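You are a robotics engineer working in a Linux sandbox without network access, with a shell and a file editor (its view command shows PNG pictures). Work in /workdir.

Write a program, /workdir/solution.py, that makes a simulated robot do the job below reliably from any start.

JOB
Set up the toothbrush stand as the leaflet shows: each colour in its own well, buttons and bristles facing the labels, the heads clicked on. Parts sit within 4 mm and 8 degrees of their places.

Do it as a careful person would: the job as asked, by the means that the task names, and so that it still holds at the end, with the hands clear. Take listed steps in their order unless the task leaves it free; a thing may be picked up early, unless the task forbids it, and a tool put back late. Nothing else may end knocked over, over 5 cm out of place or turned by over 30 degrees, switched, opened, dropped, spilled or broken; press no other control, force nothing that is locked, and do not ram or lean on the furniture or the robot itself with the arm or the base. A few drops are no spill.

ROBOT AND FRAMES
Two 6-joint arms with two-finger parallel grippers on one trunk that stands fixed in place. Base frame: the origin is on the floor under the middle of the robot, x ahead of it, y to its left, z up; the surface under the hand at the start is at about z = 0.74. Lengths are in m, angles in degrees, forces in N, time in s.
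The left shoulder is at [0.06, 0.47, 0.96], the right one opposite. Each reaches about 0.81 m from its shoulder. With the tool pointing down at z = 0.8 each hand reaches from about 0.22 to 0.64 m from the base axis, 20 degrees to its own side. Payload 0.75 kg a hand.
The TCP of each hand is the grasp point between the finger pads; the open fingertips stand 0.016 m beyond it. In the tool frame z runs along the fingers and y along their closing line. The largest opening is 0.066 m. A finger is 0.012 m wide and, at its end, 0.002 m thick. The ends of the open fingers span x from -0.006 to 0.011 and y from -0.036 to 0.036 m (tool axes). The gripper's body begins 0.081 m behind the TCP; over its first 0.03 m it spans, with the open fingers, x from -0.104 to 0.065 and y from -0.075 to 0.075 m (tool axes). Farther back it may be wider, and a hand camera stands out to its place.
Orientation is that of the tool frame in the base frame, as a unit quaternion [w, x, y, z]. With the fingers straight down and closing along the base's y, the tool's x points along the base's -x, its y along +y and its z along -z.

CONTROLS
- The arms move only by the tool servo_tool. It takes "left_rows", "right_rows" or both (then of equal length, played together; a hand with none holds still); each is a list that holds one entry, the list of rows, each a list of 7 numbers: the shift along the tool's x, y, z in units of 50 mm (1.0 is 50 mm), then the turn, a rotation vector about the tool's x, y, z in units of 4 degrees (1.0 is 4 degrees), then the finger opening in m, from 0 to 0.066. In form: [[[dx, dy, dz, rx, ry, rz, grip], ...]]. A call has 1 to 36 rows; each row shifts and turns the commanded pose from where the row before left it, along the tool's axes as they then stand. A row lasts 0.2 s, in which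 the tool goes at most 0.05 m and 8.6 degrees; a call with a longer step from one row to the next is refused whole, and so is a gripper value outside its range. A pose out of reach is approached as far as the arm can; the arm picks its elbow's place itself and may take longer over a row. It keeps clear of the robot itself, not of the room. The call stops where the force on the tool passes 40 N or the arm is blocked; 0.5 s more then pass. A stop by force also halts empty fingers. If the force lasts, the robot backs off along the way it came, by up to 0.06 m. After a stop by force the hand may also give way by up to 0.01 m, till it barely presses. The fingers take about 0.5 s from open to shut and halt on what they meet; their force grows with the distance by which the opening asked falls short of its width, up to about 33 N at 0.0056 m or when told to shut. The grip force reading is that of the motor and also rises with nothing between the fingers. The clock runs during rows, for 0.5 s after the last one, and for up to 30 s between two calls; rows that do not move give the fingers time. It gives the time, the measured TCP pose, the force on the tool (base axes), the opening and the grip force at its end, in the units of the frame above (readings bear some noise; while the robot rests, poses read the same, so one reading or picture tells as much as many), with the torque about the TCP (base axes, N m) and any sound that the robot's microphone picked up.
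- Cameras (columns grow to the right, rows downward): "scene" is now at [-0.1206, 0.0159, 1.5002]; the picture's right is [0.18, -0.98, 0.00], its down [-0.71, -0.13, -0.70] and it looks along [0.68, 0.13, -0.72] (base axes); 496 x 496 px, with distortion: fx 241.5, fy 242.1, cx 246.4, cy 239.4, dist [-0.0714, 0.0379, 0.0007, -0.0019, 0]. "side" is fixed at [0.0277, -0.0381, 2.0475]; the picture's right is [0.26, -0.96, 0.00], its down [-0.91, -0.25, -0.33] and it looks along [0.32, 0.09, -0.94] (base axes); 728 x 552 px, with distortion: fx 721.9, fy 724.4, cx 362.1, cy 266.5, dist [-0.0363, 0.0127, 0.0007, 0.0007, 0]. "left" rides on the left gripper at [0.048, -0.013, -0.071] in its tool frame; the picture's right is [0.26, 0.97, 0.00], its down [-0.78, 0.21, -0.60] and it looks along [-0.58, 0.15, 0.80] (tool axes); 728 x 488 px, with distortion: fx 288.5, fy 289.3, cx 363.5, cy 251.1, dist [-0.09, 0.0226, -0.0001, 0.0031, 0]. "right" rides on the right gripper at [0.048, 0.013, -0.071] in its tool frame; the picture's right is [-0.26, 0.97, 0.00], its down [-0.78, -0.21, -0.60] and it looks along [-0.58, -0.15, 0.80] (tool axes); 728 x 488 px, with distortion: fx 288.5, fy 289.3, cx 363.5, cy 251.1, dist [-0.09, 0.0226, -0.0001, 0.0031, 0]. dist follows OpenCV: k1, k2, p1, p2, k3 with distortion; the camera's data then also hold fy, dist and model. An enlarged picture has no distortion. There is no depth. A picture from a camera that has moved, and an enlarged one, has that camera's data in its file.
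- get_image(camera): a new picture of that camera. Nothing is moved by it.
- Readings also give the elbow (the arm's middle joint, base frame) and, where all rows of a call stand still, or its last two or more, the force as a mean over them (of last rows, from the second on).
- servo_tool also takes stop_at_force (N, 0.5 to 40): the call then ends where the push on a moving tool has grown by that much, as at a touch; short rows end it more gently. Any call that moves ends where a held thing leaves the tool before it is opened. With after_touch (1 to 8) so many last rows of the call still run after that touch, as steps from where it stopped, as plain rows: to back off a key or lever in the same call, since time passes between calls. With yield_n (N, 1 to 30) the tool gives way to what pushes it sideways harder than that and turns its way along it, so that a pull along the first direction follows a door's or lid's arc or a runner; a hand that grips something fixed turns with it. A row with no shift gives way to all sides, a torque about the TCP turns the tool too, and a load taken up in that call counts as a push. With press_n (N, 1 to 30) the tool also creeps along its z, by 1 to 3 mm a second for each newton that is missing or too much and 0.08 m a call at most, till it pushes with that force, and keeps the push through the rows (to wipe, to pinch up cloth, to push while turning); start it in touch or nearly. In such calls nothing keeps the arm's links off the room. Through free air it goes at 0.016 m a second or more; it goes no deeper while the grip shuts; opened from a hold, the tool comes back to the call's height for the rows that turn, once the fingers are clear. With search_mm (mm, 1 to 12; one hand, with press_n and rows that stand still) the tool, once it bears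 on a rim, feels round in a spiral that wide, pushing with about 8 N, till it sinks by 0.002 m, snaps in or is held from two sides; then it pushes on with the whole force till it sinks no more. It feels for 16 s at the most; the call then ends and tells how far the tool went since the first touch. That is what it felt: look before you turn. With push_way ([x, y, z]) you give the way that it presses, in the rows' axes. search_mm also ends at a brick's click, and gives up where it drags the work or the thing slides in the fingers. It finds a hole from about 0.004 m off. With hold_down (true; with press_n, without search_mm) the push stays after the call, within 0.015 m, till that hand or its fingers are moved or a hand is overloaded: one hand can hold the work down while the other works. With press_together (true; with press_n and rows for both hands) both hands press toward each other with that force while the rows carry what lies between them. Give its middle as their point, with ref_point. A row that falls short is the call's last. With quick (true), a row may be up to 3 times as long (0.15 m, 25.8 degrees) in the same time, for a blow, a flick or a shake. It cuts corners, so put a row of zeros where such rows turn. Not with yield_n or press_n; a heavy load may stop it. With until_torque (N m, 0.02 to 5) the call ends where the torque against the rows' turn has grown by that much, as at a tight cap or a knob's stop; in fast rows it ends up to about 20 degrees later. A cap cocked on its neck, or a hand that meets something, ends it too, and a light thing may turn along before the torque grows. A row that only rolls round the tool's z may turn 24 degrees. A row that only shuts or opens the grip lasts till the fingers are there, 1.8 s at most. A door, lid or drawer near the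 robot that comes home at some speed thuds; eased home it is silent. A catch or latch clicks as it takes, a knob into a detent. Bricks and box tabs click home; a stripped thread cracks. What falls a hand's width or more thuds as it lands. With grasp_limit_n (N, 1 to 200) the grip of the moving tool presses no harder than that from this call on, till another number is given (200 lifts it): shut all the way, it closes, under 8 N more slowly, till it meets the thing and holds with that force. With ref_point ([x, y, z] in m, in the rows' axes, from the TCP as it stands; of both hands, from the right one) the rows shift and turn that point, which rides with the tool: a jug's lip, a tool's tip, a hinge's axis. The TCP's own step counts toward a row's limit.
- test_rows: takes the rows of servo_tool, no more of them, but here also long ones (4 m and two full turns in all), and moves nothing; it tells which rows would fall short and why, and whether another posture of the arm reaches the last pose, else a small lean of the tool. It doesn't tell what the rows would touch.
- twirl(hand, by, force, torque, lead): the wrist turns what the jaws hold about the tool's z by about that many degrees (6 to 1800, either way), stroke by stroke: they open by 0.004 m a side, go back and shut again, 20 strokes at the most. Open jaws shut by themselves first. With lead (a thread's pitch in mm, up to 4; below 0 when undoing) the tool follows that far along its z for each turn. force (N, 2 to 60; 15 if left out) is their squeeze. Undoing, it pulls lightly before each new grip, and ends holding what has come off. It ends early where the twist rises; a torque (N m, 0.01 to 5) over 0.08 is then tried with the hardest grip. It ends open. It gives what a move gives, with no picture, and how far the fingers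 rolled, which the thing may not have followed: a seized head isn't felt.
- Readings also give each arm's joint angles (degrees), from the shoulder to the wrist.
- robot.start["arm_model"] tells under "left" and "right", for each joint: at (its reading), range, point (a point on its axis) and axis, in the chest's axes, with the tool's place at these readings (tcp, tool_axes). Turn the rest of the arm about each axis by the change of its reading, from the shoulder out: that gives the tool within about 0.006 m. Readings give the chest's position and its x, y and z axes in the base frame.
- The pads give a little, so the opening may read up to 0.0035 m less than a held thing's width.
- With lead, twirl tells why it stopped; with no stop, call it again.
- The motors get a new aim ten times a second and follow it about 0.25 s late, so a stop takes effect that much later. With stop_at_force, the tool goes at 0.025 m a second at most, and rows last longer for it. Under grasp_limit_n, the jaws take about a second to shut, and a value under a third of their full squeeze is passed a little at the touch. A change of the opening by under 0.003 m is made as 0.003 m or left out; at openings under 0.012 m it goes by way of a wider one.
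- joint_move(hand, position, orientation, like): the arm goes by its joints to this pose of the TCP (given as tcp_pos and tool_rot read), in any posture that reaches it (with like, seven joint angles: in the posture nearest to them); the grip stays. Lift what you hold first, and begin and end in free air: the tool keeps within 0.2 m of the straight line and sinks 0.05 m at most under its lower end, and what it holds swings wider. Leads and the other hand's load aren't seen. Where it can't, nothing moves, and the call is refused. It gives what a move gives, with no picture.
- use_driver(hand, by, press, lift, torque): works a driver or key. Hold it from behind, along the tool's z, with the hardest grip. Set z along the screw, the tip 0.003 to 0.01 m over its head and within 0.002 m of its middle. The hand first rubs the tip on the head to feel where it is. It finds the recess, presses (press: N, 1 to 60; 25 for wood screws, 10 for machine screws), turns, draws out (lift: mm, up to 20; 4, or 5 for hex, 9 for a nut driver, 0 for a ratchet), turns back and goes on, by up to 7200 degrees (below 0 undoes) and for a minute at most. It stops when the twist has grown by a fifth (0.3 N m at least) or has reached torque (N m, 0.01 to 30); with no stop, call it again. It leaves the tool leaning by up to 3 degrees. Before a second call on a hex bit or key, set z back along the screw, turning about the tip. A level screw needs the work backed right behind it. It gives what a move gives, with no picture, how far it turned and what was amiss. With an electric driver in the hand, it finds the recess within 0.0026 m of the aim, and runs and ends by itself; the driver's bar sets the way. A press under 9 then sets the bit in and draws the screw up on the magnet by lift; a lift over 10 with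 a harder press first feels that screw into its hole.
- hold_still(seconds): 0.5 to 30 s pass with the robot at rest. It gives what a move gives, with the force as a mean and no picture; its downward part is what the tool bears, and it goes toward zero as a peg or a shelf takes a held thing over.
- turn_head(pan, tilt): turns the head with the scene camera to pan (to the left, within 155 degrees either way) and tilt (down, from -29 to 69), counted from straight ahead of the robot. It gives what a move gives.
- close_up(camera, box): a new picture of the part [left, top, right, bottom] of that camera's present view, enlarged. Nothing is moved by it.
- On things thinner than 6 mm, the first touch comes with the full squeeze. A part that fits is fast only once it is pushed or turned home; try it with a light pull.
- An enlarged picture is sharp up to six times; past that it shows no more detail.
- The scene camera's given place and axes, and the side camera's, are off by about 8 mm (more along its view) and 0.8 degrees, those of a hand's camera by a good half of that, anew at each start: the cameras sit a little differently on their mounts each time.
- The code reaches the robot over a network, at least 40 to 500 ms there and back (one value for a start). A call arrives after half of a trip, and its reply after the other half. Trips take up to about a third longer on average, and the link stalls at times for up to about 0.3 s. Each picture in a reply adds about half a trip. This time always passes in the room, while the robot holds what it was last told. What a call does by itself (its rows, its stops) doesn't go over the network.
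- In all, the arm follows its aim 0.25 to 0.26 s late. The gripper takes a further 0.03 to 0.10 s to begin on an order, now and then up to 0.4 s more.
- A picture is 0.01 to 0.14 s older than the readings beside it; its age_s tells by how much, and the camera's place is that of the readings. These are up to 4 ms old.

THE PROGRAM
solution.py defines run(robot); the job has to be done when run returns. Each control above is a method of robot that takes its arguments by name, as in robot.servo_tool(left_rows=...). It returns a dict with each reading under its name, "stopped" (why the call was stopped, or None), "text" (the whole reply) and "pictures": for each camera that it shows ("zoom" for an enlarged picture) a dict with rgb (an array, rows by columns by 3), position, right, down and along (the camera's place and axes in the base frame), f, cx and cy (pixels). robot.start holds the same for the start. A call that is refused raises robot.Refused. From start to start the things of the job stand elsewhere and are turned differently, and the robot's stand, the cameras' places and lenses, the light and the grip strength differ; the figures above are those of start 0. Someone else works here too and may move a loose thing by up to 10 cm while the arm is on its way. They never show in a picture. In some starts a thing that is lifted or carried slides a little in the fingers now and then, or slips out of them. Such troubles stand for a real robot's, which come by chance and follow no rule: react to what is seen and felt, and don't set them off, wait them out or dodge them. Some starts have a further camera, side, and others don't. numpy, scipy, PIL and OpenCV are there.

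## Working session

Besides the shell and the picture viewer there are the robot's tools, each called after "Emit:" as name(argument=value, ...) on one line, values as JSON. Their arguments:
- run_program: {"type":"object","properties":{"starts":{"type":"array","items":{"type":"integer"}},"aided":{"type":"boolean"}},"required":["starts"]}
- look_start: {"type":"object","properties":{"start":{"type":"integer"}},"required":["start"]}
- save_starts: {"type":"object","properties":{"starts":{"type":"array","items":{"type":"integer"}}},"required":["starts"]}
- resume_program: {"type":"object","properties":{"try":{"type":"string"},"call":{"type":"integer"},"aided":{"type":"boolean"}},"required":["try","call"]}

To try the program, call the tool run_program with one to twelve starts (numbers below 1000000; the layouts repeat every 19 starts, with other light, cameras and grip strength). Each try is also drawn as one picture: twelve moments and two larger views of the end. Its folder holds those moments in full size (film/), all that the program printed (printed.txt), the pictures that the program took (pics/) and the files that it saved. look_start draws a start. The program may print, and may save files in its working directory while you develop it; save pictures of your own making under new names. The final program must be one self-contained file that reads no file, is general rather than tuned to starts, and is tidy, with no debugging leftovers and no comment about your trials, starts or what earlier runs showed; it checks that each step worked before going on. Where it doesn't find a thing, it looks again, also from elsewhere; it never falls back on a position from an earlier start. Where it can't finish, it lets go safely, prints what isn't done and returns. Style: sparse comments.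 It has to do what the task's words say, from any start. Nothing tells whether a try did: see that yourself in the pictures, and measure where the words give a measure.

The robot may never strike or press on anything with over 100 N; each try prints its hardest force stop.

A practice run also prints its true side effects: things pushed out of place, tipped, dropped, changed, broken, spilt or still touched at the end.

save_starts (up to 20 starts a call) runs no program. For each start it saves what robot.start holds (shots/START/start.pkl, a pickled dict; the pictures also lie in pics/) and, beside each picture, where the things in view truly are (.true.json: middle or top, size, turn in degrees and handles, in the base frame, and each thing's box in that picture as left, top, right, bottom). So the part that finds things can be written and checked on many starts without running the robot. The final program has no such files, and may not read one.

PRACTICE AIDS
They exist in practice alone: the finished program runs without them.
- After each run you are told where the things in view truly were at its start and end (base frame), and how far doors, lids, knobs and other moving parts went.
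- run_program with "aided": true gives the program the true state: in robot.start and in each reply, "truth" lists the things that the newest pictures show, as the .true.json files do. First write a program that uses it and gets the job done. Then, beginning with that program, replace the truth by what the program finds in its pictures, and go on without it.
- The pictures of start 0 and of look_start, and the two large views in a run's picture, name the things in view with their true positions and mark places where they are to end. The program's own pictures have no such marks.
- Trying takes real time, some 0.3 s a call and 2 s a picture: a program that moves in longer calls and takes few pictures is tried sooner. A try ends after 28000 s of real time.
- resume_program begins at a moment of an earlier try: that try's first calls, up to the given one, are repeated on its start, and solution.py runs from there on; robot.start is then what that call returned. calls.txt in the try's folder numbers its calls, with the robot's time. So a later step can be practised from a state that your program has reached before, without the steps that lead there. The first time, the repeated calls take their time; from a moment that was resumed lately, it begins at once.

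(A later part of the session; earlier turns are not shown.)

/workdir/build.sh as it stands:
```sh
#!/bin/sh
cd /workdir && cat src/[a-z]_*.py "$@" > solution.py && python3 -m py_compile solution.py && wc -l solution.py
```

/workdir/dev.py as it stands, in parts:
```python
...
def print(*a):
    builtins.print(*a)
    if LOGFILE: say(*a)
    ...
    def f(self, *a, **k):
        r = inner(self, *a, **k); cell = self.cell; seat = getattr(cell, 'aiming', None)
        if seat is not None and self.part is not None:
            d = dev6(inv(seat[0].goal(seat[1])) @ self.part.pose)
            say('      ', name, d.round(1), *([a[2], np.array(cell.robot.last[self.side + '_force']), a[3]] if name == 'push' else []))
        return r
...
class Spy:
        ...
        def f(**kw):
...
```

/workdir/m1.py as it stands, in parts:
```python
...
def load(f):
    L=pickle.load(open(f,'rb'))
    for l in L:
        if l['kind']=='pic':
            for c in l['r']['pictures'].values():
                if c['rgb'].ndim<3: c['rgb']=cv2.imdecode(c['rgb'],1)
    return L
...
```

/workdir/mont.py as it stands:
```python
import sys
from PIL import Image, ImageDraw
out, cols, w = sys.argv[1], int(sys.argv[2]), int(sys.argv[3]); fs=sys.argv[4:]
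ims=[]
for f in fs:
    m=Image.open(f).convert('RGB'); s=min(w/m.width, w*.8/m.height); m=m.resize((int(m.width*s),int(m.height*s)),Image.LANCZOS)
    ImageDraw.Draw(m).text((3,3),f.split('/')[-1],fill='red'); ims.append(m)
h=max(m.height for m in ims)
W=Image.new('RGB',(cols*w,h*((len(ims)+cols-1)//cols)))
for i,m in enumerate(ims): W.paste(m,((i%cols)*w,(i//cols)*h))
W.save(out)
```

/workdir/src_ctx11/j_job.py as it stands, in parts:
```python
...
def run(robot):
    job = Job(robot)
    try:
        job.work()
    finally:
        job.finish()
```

```bash
cd /workdir && sed -n '60,143p' src/a_geometry.py; cat src/d_vision.py | sed -n '1,60p'; grep -n "#" src/*.py | grep -v "# ----" | cut -c1-170
```

```text
def shift(x=0.0, y=0.0, z=0.0):
    offset = np.stack(np.broadcast_arrays(x, y, z), -1)
    T = np.broadcast_to(np.eye(4), offset.shape[:-1] + (4, 4)).copy()
    T[..., :3, 3] = offset
    return T


def frame(rotation, position):
    T = shift(*position)
    T[:3, :3] = rotation
    return T


def inv(T):
    out = T.copy()
    out[..., :3, :3] = np.swapaxes(T[..., :3, :3], -1, -2)
    out[..., :3, 3] = -(out[..., :3, :3] @ T[..., :3, 3:])[..., 0]
    return out


def apply(T, points):
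    points = np.asarray(points, float)
    offset = T[..., :3, 3] if points.ndim == 1 else T[..., None, :3, 3]
    return points @ np.swapaxes(T[..., :3, :3], -1, -2) + offset


def exp(step):
    return frame(Rotation.from_rotvec(step[3:]).as_matrix(), step[:3])


def log(T):
    return np.r_[T[:3, 3], Rotation.from_matrix(T[:3, :3]).as_rotvec()]


def adjoint(T):
    R = T[:3, :3]
    return np.block([[R, np.cross(T[:3, 3], R.T).T], [np.zeros((3, 3)), R]])


def heading(v):
    return np.degrees(np.arctan2(v[..., 1], v[..., 0]))


def yaw(T):
    return heading(T[..., :3, 0])


def place(T):
    return T[..., :3, 3]


def lean(T):
    return np.degrees(np.arccos(np.clip(T[..., 2, 2], -1, 1)))


def spread(mm, degrees):
    """Covariance of a pose from the standard deviations of its shifts and turns."""
    return np.diag(np.r_[np.ones(3) * mm * MM, np.radians(np.ones(3) * degrees)] ** 2)


# ---------------------------------------------------------------- the arm's build

UPPER_ARM = np.array([0.06, 0.0, 0.3])
FOREARM = 0.3
HAND = 0.1997
JOINT_AXES = (2, 1, 1, 2, 1, 2)
JOINT_LOW = np.array([-110, -70, 24, -160, 11, -168])
JOINT_HIGH = np.array([110, 66, 160, 160, 120, 168])
EASY_REACH = 0.578
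WIDEST, PLAY = 0.066, 0.014


def forward(q):
    """Frames of the six joints and of the tool, from the shoulder."""
    steps = (None, None, shift(*UPPER_ARM), shift(z=FOREARM), None, None)
    T, frames = np.eye(4), []
    for i, (axis, step) in enumerate(zip(JOINT_AXES, steps)):
        T = (T if step is None else T @ step) @ turn(axis, q[..., i])
        frames.append(T)
    return frames + [T @ shift(z=HAND)]




# ---------------------------------------------------------------- vision

EDGE_CONTRAST = 12.0
RANDOM = np.random.default_rng(0)


def told_pose(data):
    u, _, v = np.linalg.svd(np.c_[data["right"], data["down"], data["along"]])
    return frame(u @ v, data["position"])


class Camera(Node):
    def __init__(self, belief, name, data, parent, T, cov):
        super().__init__(belief, parent, T, cov)
        self.name = name
        self.lens = np.array([[data["f"], 0, data["cx"]], [0, data["f"], data["cy"]], [0, 0, 1]])
        self.size = np.array(data["rgb"].shape[1::-1], float)
        rgb = data["rgb"].reshape(-1, 3).astype(float)
        rgb = rgb[(rgb.min(1) > 45) & (rgb.max(1) < 240)]
        self.balance = 1 / np.median(rgb / rgb.mean(1, keepdims=True), axis=0)

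    def box(self, points, pad=0.012):
        """The part of the view that holds these points of the room."""
        p = apply(inv(self.pose), points)
        p[:, 2] = np.maximum(p[:, 2], 0.03)
        xy = p[:, :2] / p[:, 2:]
        xy /= (1 + 0.12 * np.minimum(norm(xy), 1.5) ** 2)[:, None] ** 0.6
        uv, margin = xy * self.lens[0, 0] + self.lens[:2, 2], pad * self.lens[0, 0] / p[:, 2:]
        low, high = np.clip((uv - margin).min(0), 0, self.size), np.clip((uv + margin).max(0), 0, self.size)
        half = self.size / 2 * np.clip(((high - low) / self.size).max(), 1 / 6, 0.99)
        middle = np.clip((low + high) / 2, half + 1, self.size - half - 1)
        return [int(round(v)) for v in (*(middle - half), *(middle + half))]


class Picture:
    """An enlarged picture, which has no distortion."""

    def __init__(self, camera, data):
        self.camera, self.f, self.centre = camera, data["f"], np.array([data["cx"], data["cy"]])
        self.image = cv2.GaussianBlur((data["rgb"] * camera.balance).astype(np.float32), (0, 0), 0.8)
        self.size = np.array(self.image.shape[1::-1])
        self.levels = {}

    def pixels(self, points):
        return points[..., :2] / np.maximum(points[..., 2:], 0.01) * self.f + self.centre

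    def holds(self, uv):
        return ((uv > 3) & (uv < self.size - 4)).all(-1)

    def at(self, image, points):
        at = np.clip(self.pixels(points).round().astype(int), 0, self.size - 1)
        return image[at[..., 1], at[..., 0]]

    def colours(self, uv):
        grid = uv.reshape(len(uv), -1, 2).astype(np.float32)
        found = cv2.remap(self.image, grid, None, cv2.INTER_LINEAR, borderMode=cv2.BORDER_REPLICATE)
        return found.reshape(uv.shape[:-1] + (3,))

src/b_shapes.py:4:# Sizes are in mm, with the origin in the middle of a thing's foot and its front towards -y.
src/b_shapes.py:5:# An outline has a row for each edge point: place, tangent, outward direction, paint, gain.
src/e_arm.py:5:# The command has to lead a joint by its sag plus its friction; both grow with the torque that it bears.
src/g_plan.py:5:# Tilts from 90 on serve to turn a fallen part; the last four of them take it at its other end.
src/g_plan.py:7:# For each kind: height of the grip (mm), reach of the fingertips past the axis (mm), squeeze (N), best tilt.
src/g_plan.py:34:        if part.kind == "head" and not part.lying:  # its stem has eight flats, and rolls if it is held by a corner
src/h_search.py:10:# For each kind: the step of the search (mm), the yaws to try, its paint, and points (mm) that show that paint.
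```

```bash
cd /workdir && ./build.sh && cp solution.py finals/v2.py && cp -r src src_v2 && grep -n "truth\|open(\|pickle\|say(\|import " solution.py; python3 -m pyflakes solution.py 2>&1 | head
```

```text
2163 solution.py
7:import itertools
8:from collections import namedtuple
9:from contextlib import suppress
11:import cv2
12:import numpy as np
13:from scipy.sparse.csgraph import dijkstra
14:from scipy.spatial.transform import Rotation
python3.13: No module named pyflakes
```

Emit:
run_program(starts=[117,118,119,120,121,122,123,124,125,126,127,128])

```text
start 117: the program ran to its end; ended at 1631 s after 932 calls; force stops 0; side effects: none; picture: runs/036_start117/film.png
truly, at the start (base frame, m): toothbrush stand middle [0.436, 0.224, 0.753], turned -175.0 degrees; pink brush handle middle [0.394, 0.401, 0.831], turned -88.0 degrees; pink ring middle [0.3, 0.311, 0.744], turned 177.0 degrees; brush hood middle [0.5, -0.184, 0.785], turned 96.0 degrees; blue brush handle middle [0.539, 0.36, 0.831], turned -114.0 degrees; blue ring middle [0.238, 0.245, 0.744], turned -93.0 degrees; brush hood middle [0.348, 0.083, 0.785], turned -5.0 degrees; green brush handle middle [0.484, 0.333, 0.831], turned -61.0 degrees; green ring middle [0.391, 0.495, 0.744], turned -79.0 degrees; brush hood middle [0.518, 0.133, 0.785], turned -69.0 degrees; sand timer middle [0.258, 0.072, 0.781], turned -114.0 degrees; brush head middle [0.301, -0.049, 0.786], turned -88.0 degrees; brush head middle [0.303, -0.094, 0.786], turned -88.0 degrees; brush head middle [0.305, -0.139, 0.786], turned -88.0 degrees; peg block middle [0.304, -0.094, 0.75], turned -88.0 degrees; toothbrush stand leaflet middle [0.708, 0.039, 0.873], turned -93.0 degrees
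truly, at the end (base frame, m): toothbrush stand middle [0.436, 0.224, 0.753], turned -175.0 degrees; pink brush handle middle [0.514, 0.227, 0.837], turned -175.0 degrees; pink ring middle [0.514, 0.226, 0.9], turned 59.0 degrees; brush hood middle [0.41, 0.217, 0.941], turned 118.0 degrees; blue brush handle middle [0.462, 0.222, 0.837], turned -175.0 degrees; blue ring middle [0.462, 0.222, 0.9], turned 73.0 degrees; brush hood middle [0.514, 0.226, 0.941], turned -95.0 degrees; green brush handle middle [0.41, 0.218, 0.837], turned -174.0 degrees; green ring middle [0.41, 0.217, 0.9], turned 118.0 degrees; brush hood middle [0.461, 0.222, 0.941], turned -134.0 degrees; sand timer middle [0.358, 0.213, 0.791], turned -92.0 degrees; brush head middle [0.514, 0.228, 0.941], turned -174.0 degrees; brush head middle [0.462, 0.223, 0.941], turned -175.0 degrees; brush head middle [0.41, 0.219, 0.941], turned -176.0 degrees
Done.

start 118: the program ran to its end; ended at 1961 s after 1087 calls; force stops 0; side effects: none; picture: runs/036_start118/film.png
truly, at the start (base frame, m): toothbrush stand middle [0.514, 0.073, 0.753], turned -112.0 degrees; pink brush handle middle [0.346, 0.278, 0.831], turned -113.0 degrees; pink ring middle [0.316, 0.38, 0.744], turned 56.0 degrees; brush hood middle [0.235, -0.117, 0.785], turned -40.0 degrees; blue brush handle middle [0.429, 0.429, 0.831], turned -124.0 degrees; blue ring middle [0.401, 0.084, 0.744], turned -164.0 degrees; brush hood middle [0.588, -0.102, 0.785], turned 81.0 degrees; green brush handle middle [0.395, 0.211, 0.831], turned -99.0 degrees; green ring middle [0.378, 0.387, 0.744], turned -124.0 degrees; brush hood middle [0.499, -0.306, 0.785], turned -92.0 degrees; sand timer middle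 [0.344, 0.043, 0.781], turned -47.0 degrees; brush head middle [0.366, -0.099, 0.786], turned -65.0 degrees; brush head middle [0.385, -0.14, 0.786], turned -65.0 degrees; brush head middle [0.404, -0.181, 0.786], turned -65.0 degrees; peg block middle [0.386, -0.14, 0.75], turned -65.0 degrees
truly, at the end (base frame, m): toothbrush stand middle [0.514, 0.073, 0.753], turned -112.0 degrees; pink brush handle middle [0.547, 0.144, 0.837], turned -111.0 degrees; pink ring middle [0.547, 0.143, 0.9], turned 157.0 degrees; brush hood middle [0.527, 0.096, 0.941], turned 45.0 degrees; blue brush handle middle [0.527, 0.095, 0.837], turned -110.0 degrees; blue ring middle [0.527, 0.096, 0.9], turned -135.0 degrees; brush hood middle [0.547, 0.144, 0.941], turned -131.0 degrees; green brush handle middle [0.508, 0.047, 0.837], turned -112.0 degrees; green ring middle [0.508, 0.047, 0.9], turned 103.0 degrees; brush hood middle [0.509, 0.047, 0.941], turned 48.0 degrees; sand timer middle [0.489, -0.001, 0.791], turned -58.0 degrees; brush head middle [0.526, 0.096, 0.941], turned -111.0 degrees; brush head middle [0.546, 0.144, 0.941], turned -111.0 degrees; brush head middle [0.507, 0.048, 0.941], turned -112.0 degrees
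Setback: the pink handle is not where it was
Setback: the green ring is not where it was
Done.

start 119: the program ran to its end; ended at 1773 s after 1020 calls; force stops 0; side effects: none; picture: runs/036_start119/film.png
truly, at the start (base frame, m): toothbrush stand middle [0.467, 0.193, 0.753], turned 161.0 degrees; pink brush handle middle [0.516, 0.387, 0.831], turned -71.0 degrees; pink ring middle [0.409, 0.362, 0.744], turned -16.0 degrees; brush hood middle [0.457, -0.155, 0.785], turned 21.0 degrees; blue brush handle middle [0.487, 0.465, 0.831], turned -79.0 degrees; blue ring middle [0.282, 0.288, 0.744], turned 108.0 degrees; brush hood middle [0.656, 0.093, 0.785], turned -13.0 degrees; green brush handle middle [0.516, 0.303, 0.831], turned -81.0 degrees; green ring middle [0.569, 0.433, 0.744], turned -56.0 degrees; brush hood middle [0.574, -0.158, 0.785], turned -44.0 degrees; sand timer middle [0.512, 0.077, 0.781], turned 93.0 degrees; brush head middle [0.583, 0.032, 0.786], turned -95.0 degrees; brush head middle [0.579, -0.013, 0.786], turned -95.0 degrees; brush head middle [0.576, -0.057, 0.786], turned -95.0 degrees; peg block middle [0.58, -0.013, 0.75], turned -95.0 degrees
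truly, at the end (base frame, m): toothbrush stand middle [0.467, 0.193, 0.753], turned 161.0 degrees; pink brush handle middle [0.539, 0.164, 0.837], turned 161.0 degrees; pink ring middle [0.539, 0.165, 0.9], turned 101.0 degrees; brush hood middle [0.491, 0.182, 0.941], turned 57.0 degrees; blue brush handle middle [0.49, 0.181, 0.837], turned 162.0 degrees; blue ring middle [0.49, 0.181, 0.9], turned -123.0 degrees; brush hood middle [0.539, 0.164, 0.941], turned 0.0 degrees; green brush handle middle [0.441, 0.198, 0.837], turned 164.0 degrees; green ring middle [0.44, 0.198, 0.9], turned -88.0 degrees; brush hood middle [0.441, 0.198, 0.941], turned -1.0 degrees; sand timer middle [0.392, 0.214, 0.791], turned -35.0 degrees; brush head middle [0.54, 0.165, 0.941], turned 162.0 degrees; brush head middle [0.49, 0.182, 0.941], turned 162.0 degrees; brush head middle [0.441, 0.199, 0.941], turned 163.0 degrees
Done.

start 120: the program ran to its end; ended at 1681 s after 936 calls; force stops 0; side effects: none; picture: runs/036_start120/film.png
truly, at the start (base frame, m): toothbrush stand middle [0.518, 0.147, 0.753], turned 4.0 degrees; pink brush handle middle [0.546, 0.314, 0.831], turned -55.0 degrees; pink ring middle [0.346, 0.308, 0.744], turned -142.0 degrees; brush hood middle [0.218, 0.031, 0.785], turned 8.0 degrees; blue brush handle middle [0.449, 0.429, 0.831], turned -127.0 degrees; blue ring middle [0.547, 0.249, 0.744], turned -74.0 degrees; brush hood middle [0.544, -0.164, 0.785], turned 62.0 degrees; green brush handle middle [0.44, 0.266, 0.831], turned -106.0 degrees; green ring middle [0.486, 0.283, 0.744], turned 86.0 degrees; brush hood middle [0.277, 0.016, 0.785], turned 112.0 degrees; sand timer middle [0.359, 0.164,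 0.781], turned 117.0 degrees; brush head middle [0.412, 0.025, 0.786], turned -65.0 degrees; brush head middle [0.431, -0.015, 0.786], turned -65.0 degrees; brush head middle [0.45, -0.056, 0.786], turned -65.0 degrees; peg block middle [0.432, -0.015, 0.75], turned -65.0 degrees; toothbrush stand leaflet middle [0.751, 0.216, 0.873], turned -91.0 degrees
truly, at the end (base frame, m): toothbrush stand middle [0.518, 0.147, 0.753], turned 4.0 degrees; pink brush handle middle [0.44, 0.146, 0.837], turned 4.0 degrees; pink ring middle [0.44, 0.146, 0.9], turned -18.0 degrees; brush hood middle [0.492, 0.15, 0.941], turned -162.0 degrees; blue brush handle middle [0.492, 0.15, 0.837], turned 4.0 degrees; blue ring middle [0.492, 0.15, 0.9], turned -77.0 degrees; brush hood middle [0.44, 0.147, 0.941], turned 1.0 degrees; green brush handle middle [0.544, 0.153, 0.837], turned 4.0 degrees; green ring middle [0.543, 0.153, 0.9], turned 81.0 degrees; brush hood middle [0.544, 0.152, 0.941], turned -83.0 degrees; sand timer middle [0.595, 0.156, 0.791], turned -89.0 degrees; brush head middle [0.492, 0.149, 0.941], turned 5.0 degrees; brush head middle [0.544, 0.152, 0.941], turned 4.0 degrees; brush head middle [0.44, 0.145, 0.941], turned 4.0 degrees
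Done.

start 121: the program ran to its end; ended at 1626 s after 929 calls; force stops 0; side effects: none; picture: runs/036_start121/film.png
truly, at the start (base frame, m): toothbrush stand middle [0.583, 0.146, 0.753], turned -83.0 degrees; pink brush handle middle [0.402, 0.27, 0.831], turned -44.0 degrees; pink ring middle [0.421, 0.355, 0.744], turned -169.0 degrees; brush hood middle [0.277, -0.145, 0.785], turned 135.0 degrees; blue brush handle middle [0.531, 0.386, 0.831], turned -82.0 degrees; blue ring middle [0.512, 0.323, 0.744], turned 116.0 degrees; brush hood middle [0.474, 0.08, 0.785], turned -162.0 degrees; green brush handle middle [0.484, 0.259, 0.831], turned -86.0 degrees; green ring middle [0.486, 0.133, 0.744], turned 62.0 degrees; brush hood middle [0.493, -0.013, 0.785], turned 107.0 degrees; sand timer middle [0.4, 0.138, 0.781], turned 91.0 degrees; brush head middle [0.46, -0.11, 0.786], turned -92.0 degrees; brush head middle [0.459, -0.155, 0.786], turned -92.0 degrees; brush head middle [0.457, -0.2, 0.786], turned -92.0 degrees; peg block middle [0.46, -0.155, 0.75], turned -92.0 degrees; toothbrush stand leaflet middle [0.753, 0.125, 0.873], turned -90.0 degrees
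truly, at the end (base frame, m): toothbrush stand middle [0.583, 0.146, 0.753], turned -83.0 degrees; pink brush handle middle [0.577, 0.223, 0.837], turned -81.0 degrees; pink ring middle [0.578, 0.223, 0.9], turned -55.0 degrees; brush hood middle [0.591, 0.121, 0.941], turned 159.0 degrees; blue brush handle middle [0.584, 0.172, 0.837], turned -82.0 degrees; blue ring middle [0.584, 0.172, 0.9], turned -146.0 degrees; brush hood middle [0.578, 0.224, 0.941], turned -153.0 degrees; green brush handle middle [0.59, 0.12, 0.837], turned -82.0 degrees; green ring middle [0.59, 0.121, 0.9], turned 131.0 degrees; brush hood middle [0.584, 0.172, 0.941], turned 94.0 degrees; sand timer middle [0.596, 0.069, 0.791], turned -22.0 degrees; brush head middle [0.589, 0.12, 0.941], turned -83.0 degrees; brush head middle [0.583, 0.172, 0.941], turned -83.0 degrees; brush head middle [0.576, 0.223, 0.941], turned -83.0 degrees
Done.

start 122: the program ran to its end; ended at 1453 s after 892 calls; force stops 0; side effects: none; picture: runs/036_start122/film.png
truly, at the start (base frame, m): toothbrush stand middle [0.533, 0.031, 0.753], turned 156.0 degrees; pink brush handle middle [0.591, 0.263, 0.831], turned -70.0 degrees; pink ring middle [0.378, 0.117, 0.744], turned -20.0 degrees; brush hood middle [0.534, 0.161, 0.785], turned 66.0 degrees; blue brush handle middle [0.662, 0.325, 0.831], turned -141.0 degrees; blue ring middle [0.345, 0.191, 0.744], turned -141.0 degrees; brush hood middle [0.282, -0.014, 0.785], turned -22.0 degrees; green brush handle middle [0.404, 0.234, 0.831], turned -52.0 degrees; green ring middle [0.552, 0.336, 0.744], turned 145.0 degrees; brush hood middle [0.337, -0.103, 0.785], turned -3.0 degrees; sand timer middle [0.281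, -0.185, 0.781], turned -172.0 degrees; brush head middle [0.484, -0.114, 0.786], turned -88.0 degrees; brush head middle [0.486, -0.159, 0.786], turned -88.0 degrees; brush head middle [0.488, -0.204, 0.786], turned -88.0 degrees; peg block middle [0.487, -0.159, 0.75], turned -88.0 degrees
truly, at the end (base frame, m): toothbrush stand middle [0.533, 0.031, 0.753], turned 156.0 degrees; pink brush handle middle [0.603, -0.005, 0.837], turned 156.0 degrees; pink ring middle [0.603, -0.005, 0.9], turned 10.0 degrees; brush hood middle [0.507, 0.037, 0.941], turned 6.0 degrees; blue brush handle middle [0.555, 0.016, 0.837], turned 153.0 degrees; blue ring middle [0.555, 0.016, 0.9], turned 9.0 degrees; brush hood middle [0.554, 0.016, 0.941], turned 101.0 degrees; green brush handle middle [0.508, 0.038, 0.837], turned 156.0 degrees; green ring middle [0.508, 0.037, 0.9], turned -29.0 degrees; brush hood middle [0.602, -0.004, 0.941], turned -107.0 degrees; sand timer middle [0.46, 0.059, 0.791], turned 63.0 degrees; brush head middle [0.508, 0.039, 0.941], turned 156.0 degrees; brush head middle [0.556, 0.017, 0.941], turned 156.0 degrees; brush head middle [0.603, -0.004, 0.941], turned 157.0 degrees
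Setback: the green ring is not where it was
Done.

start 123: the program ran to its end; ended at 1894 s after 1050 calls; force stops 0; side effects: none; picture: runs/036_start123/film.png
truly, at the start (base frame, m): toothbrush stand middle [0.54, 0.18, 0.753], turned 109.0 degrees; pink brush handle middle [0.457, 0.388, 0.831], turned -100.0 degrees; pink ring middle [0.46, 0.642, 0.744], turned -72.0 degrees; brush hood middle [0.397, 0.127, 0.785], turned 105.0 degrees; blue brush handle middle [0.643, 0.513, 0.831], turned -113.0 degrees; blue ring middle [0.348, 0.367, 0.744], turned 178.0 degrees; brush hood middle [0.655, 0.102, 0.785], turned 62.0 degrees; green brush handle middle [0.54, 0.352, 0.831], turned -62.0 degrees; green ring middle [0.589, 0.437, 0.744], turned -49.0 degrees; brush hood middle [0.397, 0.049, 0.785], turned 180.0 degrees; sand timer middle [0.391, 0.261, 0.781], turned 50.0 degrees; brush head middle [0.388, -0.023, 0.786], turned -66.0 degrees; brush head middle [0.406, -0.064, 0.786], turned -66.0 degrees; brush head middle [0.425, -0.105, 0.786], turned -66.0 degrees; peg block middle [0.407, -0.064, 0.75], turned -66.0 degrees
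truly, at the end (base frame, m): toothbrush stand middle [0.54, 0.18, 0.753], turned 109.0 degrees; pink brush handle middle [0.562, 0.105, 0.837], turned 111.0 degrees; pink ring middle [0.562, 0.105, 0.9], turned -5.0 degrees; brush hood middle [0.528, 0.203, 0.941], turned -3.0 degrees; blue brush handle middle [0.545, 0.155, 0.837], turned 105.0 degrees; blue ring middle [0.545, 0.154, 0.9], turned 38.0 degrees; brush hood middle [0.562, 0.106, 0.941], turned 32.0 degrees; green brush handle middle [0.528, 0.204, 0.837], turned 110.0 degrees; green ring middle [0.528, 0.203, 0.9], turned -79.0 degrees; brush hood middle [0.545, 0.154, 0.941], turned -168.0 degrees; sand timer middle [0.511, 0.253, 0.791], turned -166.0 degrees; brush head middle [0.529, 0.204, 0.941], turned 109.0 degrees; brush head middle [0.546, 0.155, 0.941], turned 110.0 degrees; brush head middle [0.563, 0.106, 0.941], turned 110.0 degrees
Done.

start 124: the program ran to its end; ended at 5354 s after 3394 calls; force stops 1, the hardest at 40 N; side effects: none; picture: runs/036_start124/film.png
truly, at the start (base frame, m): toothbrush stand middle [0.345, 0.227, 0.753], turned -62.0 degrees; pink brush handle middle [0.4, 0.383, 0.831], turned -59.0 degrees; pink ring middle [0.5, 0.556, 0.744], turned 86.0 degrees; brush hood middle [0.362, -0.146, 0.785], turned 178.0 degrees; blue brush handle middle [0.467, 0.481, 0.831], turned -102.0 degrees; blue ring middle [0.416, 0.072, 0.744], turned -66.0 degrees; brush hood middle [0.57, 0.055, 0.785], turned -51.0 degrees; green brush handle middle [0.547, 0.363, 0.831], turned -61.0 degrees; green ring middle [0.506, 0.293, 0.744], turned 3.0 degrees; brush hood middle [0.519, -0.078, 0.785], turned -126.0 degrees; sand timer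 middle [0.629, -0.147, 0.781], turned -62.0 degrees; brush head middle [0.446, 0.008, 0.786], turned -109.0 degrees; brush head middle [0.432, -0.034, 0.786], turned -109.0 degrees; brush head middle [0.418, -0.077, 0.786], turned -109.0 degrees; peg block middle [0.433, -0.035, 0.75], turned -109.0 degrees; toothbrush stand leaflet middle [0.739, 0.174, 0.873], turned -82.0 degrees
truly, at the end (base frame, m): toothbrush stand middle [0.345, 0.227, 0.753], turned -62.0 degrees; pink brush handle middle [0.311, 0.298, 0.837], turned -62.0 degrees; pink ring middle [0.312, 0.297, 0.9], turned -166.0 degrees; brush hood middle [0.362, -0.146, 0.785], turned 178.0 degrees; blue brush handle middle [0.336, 0.252, 0.837], turned -59.0 degrees; blue ring middle [0.336, 0.252, 0.9], turned 88.0 degrees; brush hood middle [0.57, 0.055, 0.785], turned -51.0 degrees; green brush handle middle [0.36, 0.206, 0.837], turned -63.0 degrees; green ring middle [0.36, 0.206, 0.9], turned -14.0 degrees; brush hood middle [0.514, -0.033, 0.754], turned -174.0 degrees; sand timer middle [0.384, 0.161, 0.791], turned 43.0 degrees; brush head middle [0.359, 0.206, 0.941], turned -62.0 degrees; brush head middle [0.335, 0.252, 0.941], turned -63.0 degrees; brush head middle [0.413, -0.088, 0.787], turned -121.0 degrees
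Setback: the timer does not go in
Setback: the timer does not go in
Setback: the timer does not go in
Setback: the timer does not go in
Setback: the timer does not go in
Setback: the timer does not go in
Setback: no way for the right arm
Setback: the timer does not go in
Setback: the timer does not go in
Setback: no way for the right arm
Setback: the timer does not go in
Setback: the timer does not go in
Setback: the timer does not go in
Setback: the timer does not go in
Setback: the timer does not go in
Setback: the timer does not go in
Setback: the pink handle does not go in
Setback: the head is not where it was
Setback: the head is not where it was
Setback: the head is not where it was
Setback: the head is not where it was
Setback: the head is not where it was
Setback: the head is not where it was
Setback: the head is not where it was
Setback: the head is not where it was
Not done: head on the pink handle, hood on the pink handle, hood on the blue handle, hood on the green handle

start 125: the program ran to its end; ended at 1724 s after 846 calls; force stops 0; side effects: none; picture: runs/036_start125/film.png
truly, at the start (base frame, m): toothbrush stand middle [0.385, 0.136, 0.753], turned -103.0 degrees; pink brush handle middle [0.469, 0.434, 0.831], turned -111.0 degrees; pink ring middle [0.525, 0.176, 0.744], turned 28.0 degrees; brush hood middle [0.317, -0.143, 0.785], turned 107.0 degrees; blue brush handle middle [0.482, 0.515, 0.831], turned -123.0 degrees; blue ring middle [0.481, 0.06, 0.744], turned 2.0 degrees; brush hood middle [0.598, 0.136, 0.785], turned 29.0 degrees; green brush handle middle [0.506, 0.272, 0.831], turned -79.0 degrees; green ring middle [0.535, 0.386, 0.744], turned -111.0 degrees; brush hood middle [0.601, -0.042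, 0.785], turned 89.0 degrees; sand timer middle [0.488, 0.118, 0.781], turned -110.0 degrees; brush head middle [0.471, -0.036, 0.786], turned -108.0 degrees; brush head middle [0.457, -0.079, 0.786], turned -108.0 degrees; brush head middle [0.443, -0.122, 0.786], turned -108.0 degrees; peg block middle [0.458, -0.079, 0.75], turned -108.0 degrees; toothbrush stand leaflet middle [0.781, 0.199, 0.873], turned -93.0 degrees
truly, at the end (base frame, m): toothbrush stand middle [0.385, 0.136, 0.753], turned -103.0 degrees; pink brush handle middle [0.406, 0.211, 0.837], turned -104.0 degrees; pink ring middle [0.406, 0.211, 0.9], turned 20.0 degrees; brush hood middle [0.406, 0.212, 0.941], turned 140.0 degrees; blue brush handle middle [0.395, 0.16, 0.837], turned -105.0 degrees; blue ring middle [0.394, 0.161, 0.9], turned 161.0 degrees; brush hood middle [0.395, 0.161, 0.941], turned 120.0 degrees; green brush handle middle [0.383, 0.11, 0.837], turned -103.0 degrees; green ring middle [0.383, 0.11, 0.9], turned -164.0 degrees; brush hood middle [0.383, 0.109, 0.941], turned 94.0 degrees; sand timer middle [0.372, 0.059, 0.791], turned -128.0 degrees; brush head middle [0.382, 0.11, 0.941], turned -104.0 degrees; brush head middle [0.405, 0.211, 0.941], turned -103.0 degrees; brush head middle [0.394, 0.161, 0.941], turned -104.0 degrees
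Setback: no way for the left arm
Done.

start 126: the program ran to its end; ended at 1899 s after 940 calls; force stops 0; side effects: none; picture: runs/036_start126/film.png
truly, at the start (base frame, m): toothbrush stand middle [0.43, 0.112, 0.753], turned 165.0 degrees; pink brush handle middle [0.407, 0.302, 0.831], turned -58.0 degrees; pink ring middle [0.22, 0.261, 0.744], turned 77.0 degrees; brush hood middle [0.518, -0.109, 0.785], turned -18.0 degrees; blue brush handle middle [0.545, 0.329, 0.831], turned -110.0 degrees; blue ring middle [0.293, -0.017, 0.744], turned -122.0 degrees; brush hood middle [0.374, -0.129, 0.785], turned 0.0 degrees; green brush handle middle [0.408, 0.228, 0.831], turned -81.0 degrees; green ring middle [0.257, 0.208, 0.744], turned 13.0 degrees; brush hood middle [0.52, -0.246, 0.785], turned -93.0 degrees; sand timer middle [0.243, -0.025, 0.781], turned -68.0 degrees; brush head middle [0.443, -0.037, 0.786], turned -99.0 degrees; brush head middle [0.436, -0.082, 0.786], turned -99.0 degrees; brush head middle [0.429, -0.126, 0.786], turned -99.0 degrees; peg block middle [0.437, -0.082, 0.75], turned -99.0 degrees; toothbrush stand leaflet middle [0.693, 0.066, 0.873], turned -87.0 degrees
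truly, at the end (base frame, m): toothbrush stand middle [0.43, 0.112, 0.753], turned 165.0 degrees; pink brush handle middle [0.504, 0.088, 0.837], turned 163.0 degrees; pink ring middle [0.504, 0.088, 0.9], turned -149.0 degrees; brush hood middle [0.404, 0.114, 0.941], turned 70.0 degrees; blue brush handle middle [0.454, 0.101, 0.837], turned 161.0 degrees; blue ring middle [0.454, 0.102, 0.9], turned -89.0 degrees; brush hood middle [0.505, 0.087, 0.941], turned 58.0 degrees; green brush handle middle [0.404, 0.115, 0.837], turned 167.0 degrees; green ring middle [0.404, 0.115, 0.9], turned 135.0 degrees; brush hood middle [0.455, 0.103, 0.941], turned -148.0 degrees; sand timer middle [0.353, 0.128, 0.791], turned -169.0 degrees; brush head middle [0.505, 0.089, 0.941], turned 166.0 degrees; brush head middle [0.454, 0.102, 0.941], turned 165.0 degrees; brush head middle [0.404, 0.116, 0.941], turned 167.0 degrees
Done.

start 127: the program ran to its end; ended at 1690 s after 919 calls; force stops 0; side effects: none; picture: runs/036_start127/film.png
truly, at the start (base frame, m): toothbrush stand middle [0.532, 0.112, 0.753], turned -70.0 degrees; pink brush handle middle [0.567, 0.366, 0.831], turned -50.0 degrees; pink ring middle [0.429, 0.281, 0.744], turned -106.0 degrees; brush hood middle [0.453, -0.229, 0.785], turned -3.0 degrees; blue brush handle middle [0.568, 0.482, 0.831], turned -75.0 degrees; blue ring middle [0.362, 0.304, 0.744], turned 4.0 degrees; brush hood middle [0.267, 0.238, 0.785], turned 35.0 degrees; green brush handle middle [0.424, 0.331, 0.831], turned -113.0 degrees; green ring middle [0.353, 0.48, 0.744], turned 77.0 degrees; brush hood middle [0.424, -0.05, 0.785], turned -128.0 degrees; sand timer middle [0.351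, 0.084, 0.781], turned 138.0 degrees; brush head middle [0.311, -0.021, 0.786], turned -116.0 degrees; brush head middle [0.291, -0.062, 0.786], turned -116.0 degrees; brush head middle [0.271, -0.102, 0.786], turned -116.0 degrees; peg block middle [0.292, -0.062, 0.75], turned -116.0 degrees; toothbrush stand leaflet middle [0.731, 0.082, 0.873], turned -88.0 degrees
truly, at the end (base frame, m): toothbrush stand middle [0.532, 0.112, 0.753], turned -70.0 degrees; pink brush handle middle [0.509, 0.187, 0.837], turned -69.0 degrees; pink ring middle [0.509, 0.187, 0.9], turned 32.0 degrees; brush hood middle [0.509, 0.187, 0.941], turned -112.0 degrees; blue brush handle middle [0.527, 0.138, 0.837], turned -69.0 degrees; blue ring middle [0.526, 0.138, 0.9], turned 133.0 degrees; brush hood middle [0.526, 0.137, 0.941], turned 160.0 degrees; green brush handle middle [0.544, 0.089, 0.837], turned -69.0 degrees; green ring middle [0.544, 0.089, 0.9], turned 140.0 degrees; brush hood middle [0.544, 0.089, 0.941], turned -121.0 degrees; sand timer middle [0.562, 0.04, 0.791], turned -71.0 degrees; brush head middle [0.544, 0.089, 0.941], turned -68.0 degrees; brush head middle [0.526, 0.138, 0.941], turned -71.0 degrees; brush head middle [0.508, 0.187, 0.941], turned -68.0 degrees
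Setback: the green ring is not where it was
Done.

start 128: the program ran to its end; ended at 1668 s after 941 calls; force stops 0; side effects: none; picture: runs/036_start128/film.png
truly, at the start (base frame, m): toothbrush stand middle [0.413, 0.12, 0.753], turned 169.0 degrees; pink brush handle middle [0.409, 0.317, 0.831], turned -106.0 degrees; pink ring middle [0.594, 0.47, 0.744], turned -153.0 degrees; brush hood middle [0.548, 0.288, 0.785], turned -91.0 degrees; blue brush handle middle [0.357, 0.386, 0.831], turned -89.0 degrees; blue ring middle [0.481, -0.042, 0.744], turned -145.0 degrees; brush hood middle [0.469, 0.23, 0.785], turned -134.0 degrees; green brush handle middle [0.474, 0.293, 0.831], turned -108.0 degrees; green ring middle [0.44, 0.466, 0.744], turned -54.0 degrees; brush hood middle [0.455, 0.013, 0.785], turned 67.0 degrees; sand timer middle [0.555, -0.144, 0.781], turned 121.0 degrees; brush head middle [0.34, -0.075, 0.786], turned -52.0 degrees; brush head middle [0.367, -0.11, 0.786], turned -52.0 degrees; brush head middle [0.395, -0.146, 0.786], turned -52.0 degrees; peg block middle [0.368, -0.11, 0.75], turned -52.0 degrees
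truly, at the end (base frame, m): toothbrush stand middle [0.413, 0.12, 0.753], turned 169.0 degrees; pink brush handle middle [0.489, 0.101, 0.837], turned 168.0 degrees; pink ring middle [0.489, 0.101, 0.9], turned 175.0 degrees; brush hood middle [0.488, 0.1, 0.941], turned -123.0 degrees; blue brush handle middle [0.438, 0.111, 0.837], turned 167.0 degrees; blue ring middle [0.438, 0.111, 0.9], turned 172.0 degrees; brush hood middle [0.437, 0.111, 0.941], turned -4.0 degrees; green brush handle middle [0.387, 0.122, 0.837], turned 164.0 degrees; green ring middle [0.387, 0.122, 0.9], turned 131.0 degrees; brush hood middle [0.386, 0.121, 0.941], turned 7.0 degrees; sand timer middle [0.336, 0.132, 0.791], turned 150.0 degrees; brush head middle [0.489, 0.102, 0.941], turned 167.0 degrees; brush head middle [0.438, 0.112, 0.941], turned 169.0 degrees; brush head middle [0.387, 0.123, 0.941], turned 169.0 degrees
Done.
```

```bash
cd /workdir; cmp solution.py finals/v2.py && echo same; ls runs/036_start124 | head; ls runs/036_start124/pics | wc -l; ls runs/036_start124/film
```

```text
same
calls.txt
film
film.png
pics
printed.txt
solution.py
1114
00_0s.png
01_106s.png
02_276s.png
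03_526s.png
04_891s.png
05_1358s.png
06_1856s.png
07_2814s.png
08_3283s.png
09_3835s.png
10_4712s.png
11_5354s.png
```

View /workdir/runs/036_start124/film.png

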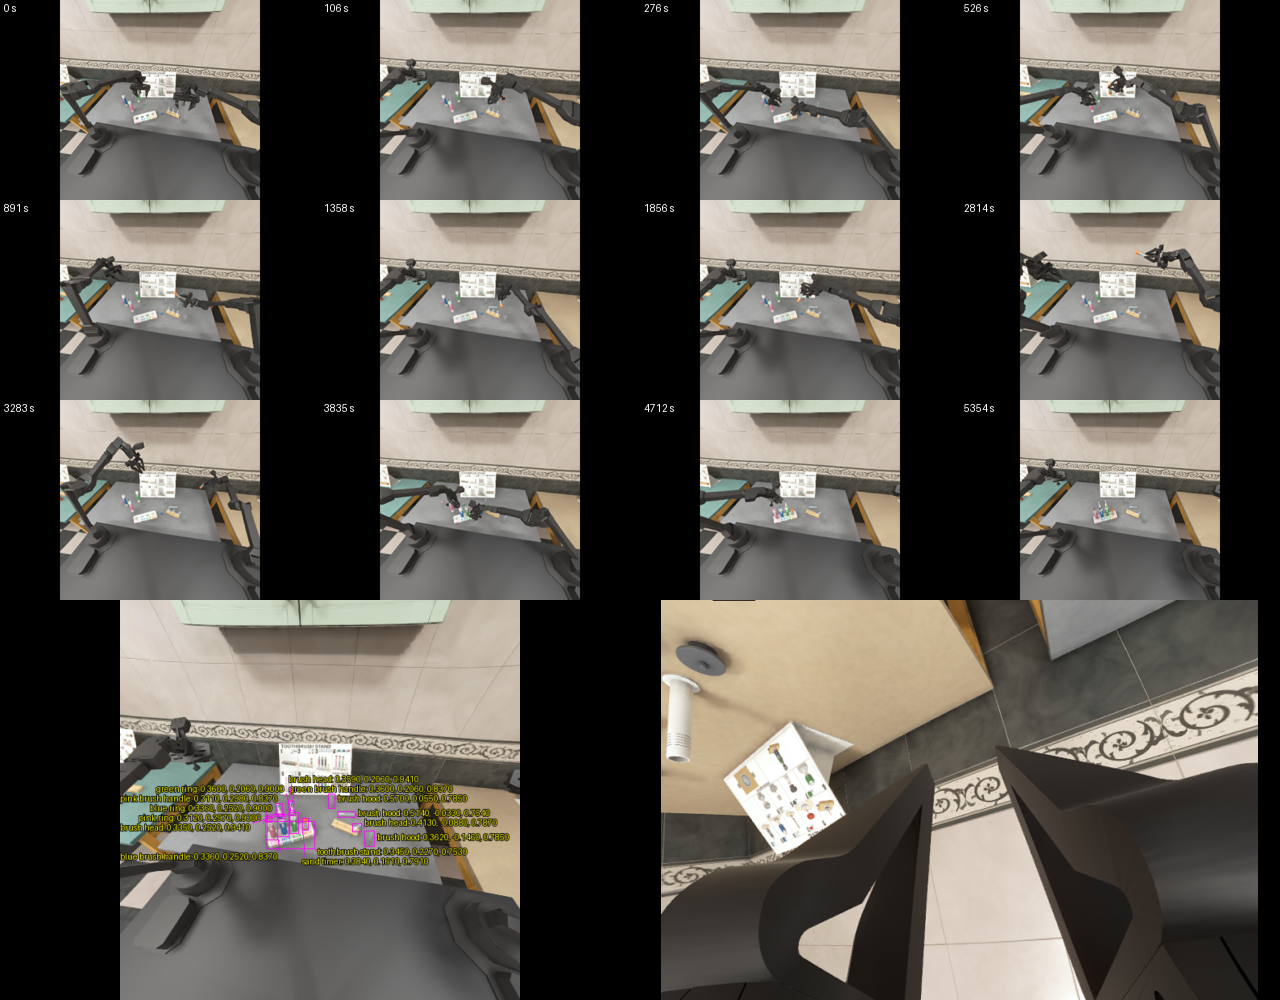

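```bash
cd /workdir && python3 - <<'E'
import glob,subprocess,json
fs=sorted(glob.glob('/workdir/runs/036_start124/pics/*_zoom.png'), key=lambda f:int(f.split('/')[-1].split('_')[0]))
calls=[l.split() for l in open('runs/036_start124/calls.txt') if 'close_up' in l]
print(len(fs),len(calls))
for i in range(18,50):
    d=json.load(open(fs[i][:-4]+'.json')); print(i,calls[i][:2],[round(v,2) for v in d['position']],end=' ; ')
subprocess.run(['python3','mont.py','/tmp/m.png','4','400']+fs[20:36])
E
```

```text
553 553
18 ['51', '116.8'] [0.46, -0.13, 1.06] ; 19 ['55', '124.9'] [0.07, -0.07, 1.08] ; 20 ['57', '126.7'] [0.07, -0.07, 1.08] ; 21 ['59', '128.3'] [0.07, -0.07, 1.08] ; 22 ['62', '136.5'] [-0.12, 0.02, 1.5] ; 23 ['66', '144.9'] [0.48, -0.16, 0.94] ; 24 ['70', '150.3'] [0.51, -0.15, 0.86] ; 25 ['81', '171.5'] [0.33, 0.09, 0.89] ; 26 ['85', '183.0'] [0.33, 0.09, 0.89] ; 27 ['87', '184.6'] [0.37, 0.35, 0.94] ; 28 ['103', '204.7'] [0.33, 0.1, 0.88] ; 29 ['105', '206.2'] [0.37, 0.35, 0.94] ; 30 ['121', '227.2'] [0.33, 0.09, 0.88] ; 31 ['123', '228.8'] [0.37, 0.35, 0.94] ; 32 ['141', '253.5'] [0.33, 0.09, 0.87] ; 33 ['143', '255.1'] [0.37, 0.35, 0.94] ; 34 ['160', '278.4'] [0.33, 0.09, 0.86] ; 35 ['162', '279.9'] [0.37, 0.35, 0.93] ; 36 ['179', '310.0'] [-0.12, 0.02, 1.5] ; 37 ['185', '325.0'] [0.36, 0.07, 0.85] ; 38 ['187', '326.5'] [0.3, 0.28, 0.97] ; 39 ['204', '351.1'] [0.36, 0.07, 0.85] ; 40 ['206', '352.6'] [0.3, 0.28, 0.96] ; 41 ['223', '377.5'] [0.35, 0.07, 0.85] ; 42 ['225', '379.0'] [0.3, 0.28, 0.96] ; 43 ['238', '398.9'] [0.35, 0.07, 0.85] ; 44 ['240', '400.4'] [0.3, 0.28, 0.96] ; 45 ['258', '427.4'] [0.35, 0.07, 0.85] ; 46 ['260', '428.9'] [0.3, 0.28, 0.96] ; 47 ['275', '454.9'] [-0.12, 0.02, 1.5] ; 48 ['281', '467.9'] [0.33, 0.09, 1.02] ; 49 ['283', '469.6']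 [0.26, 0.34, 1.03] ; 
```

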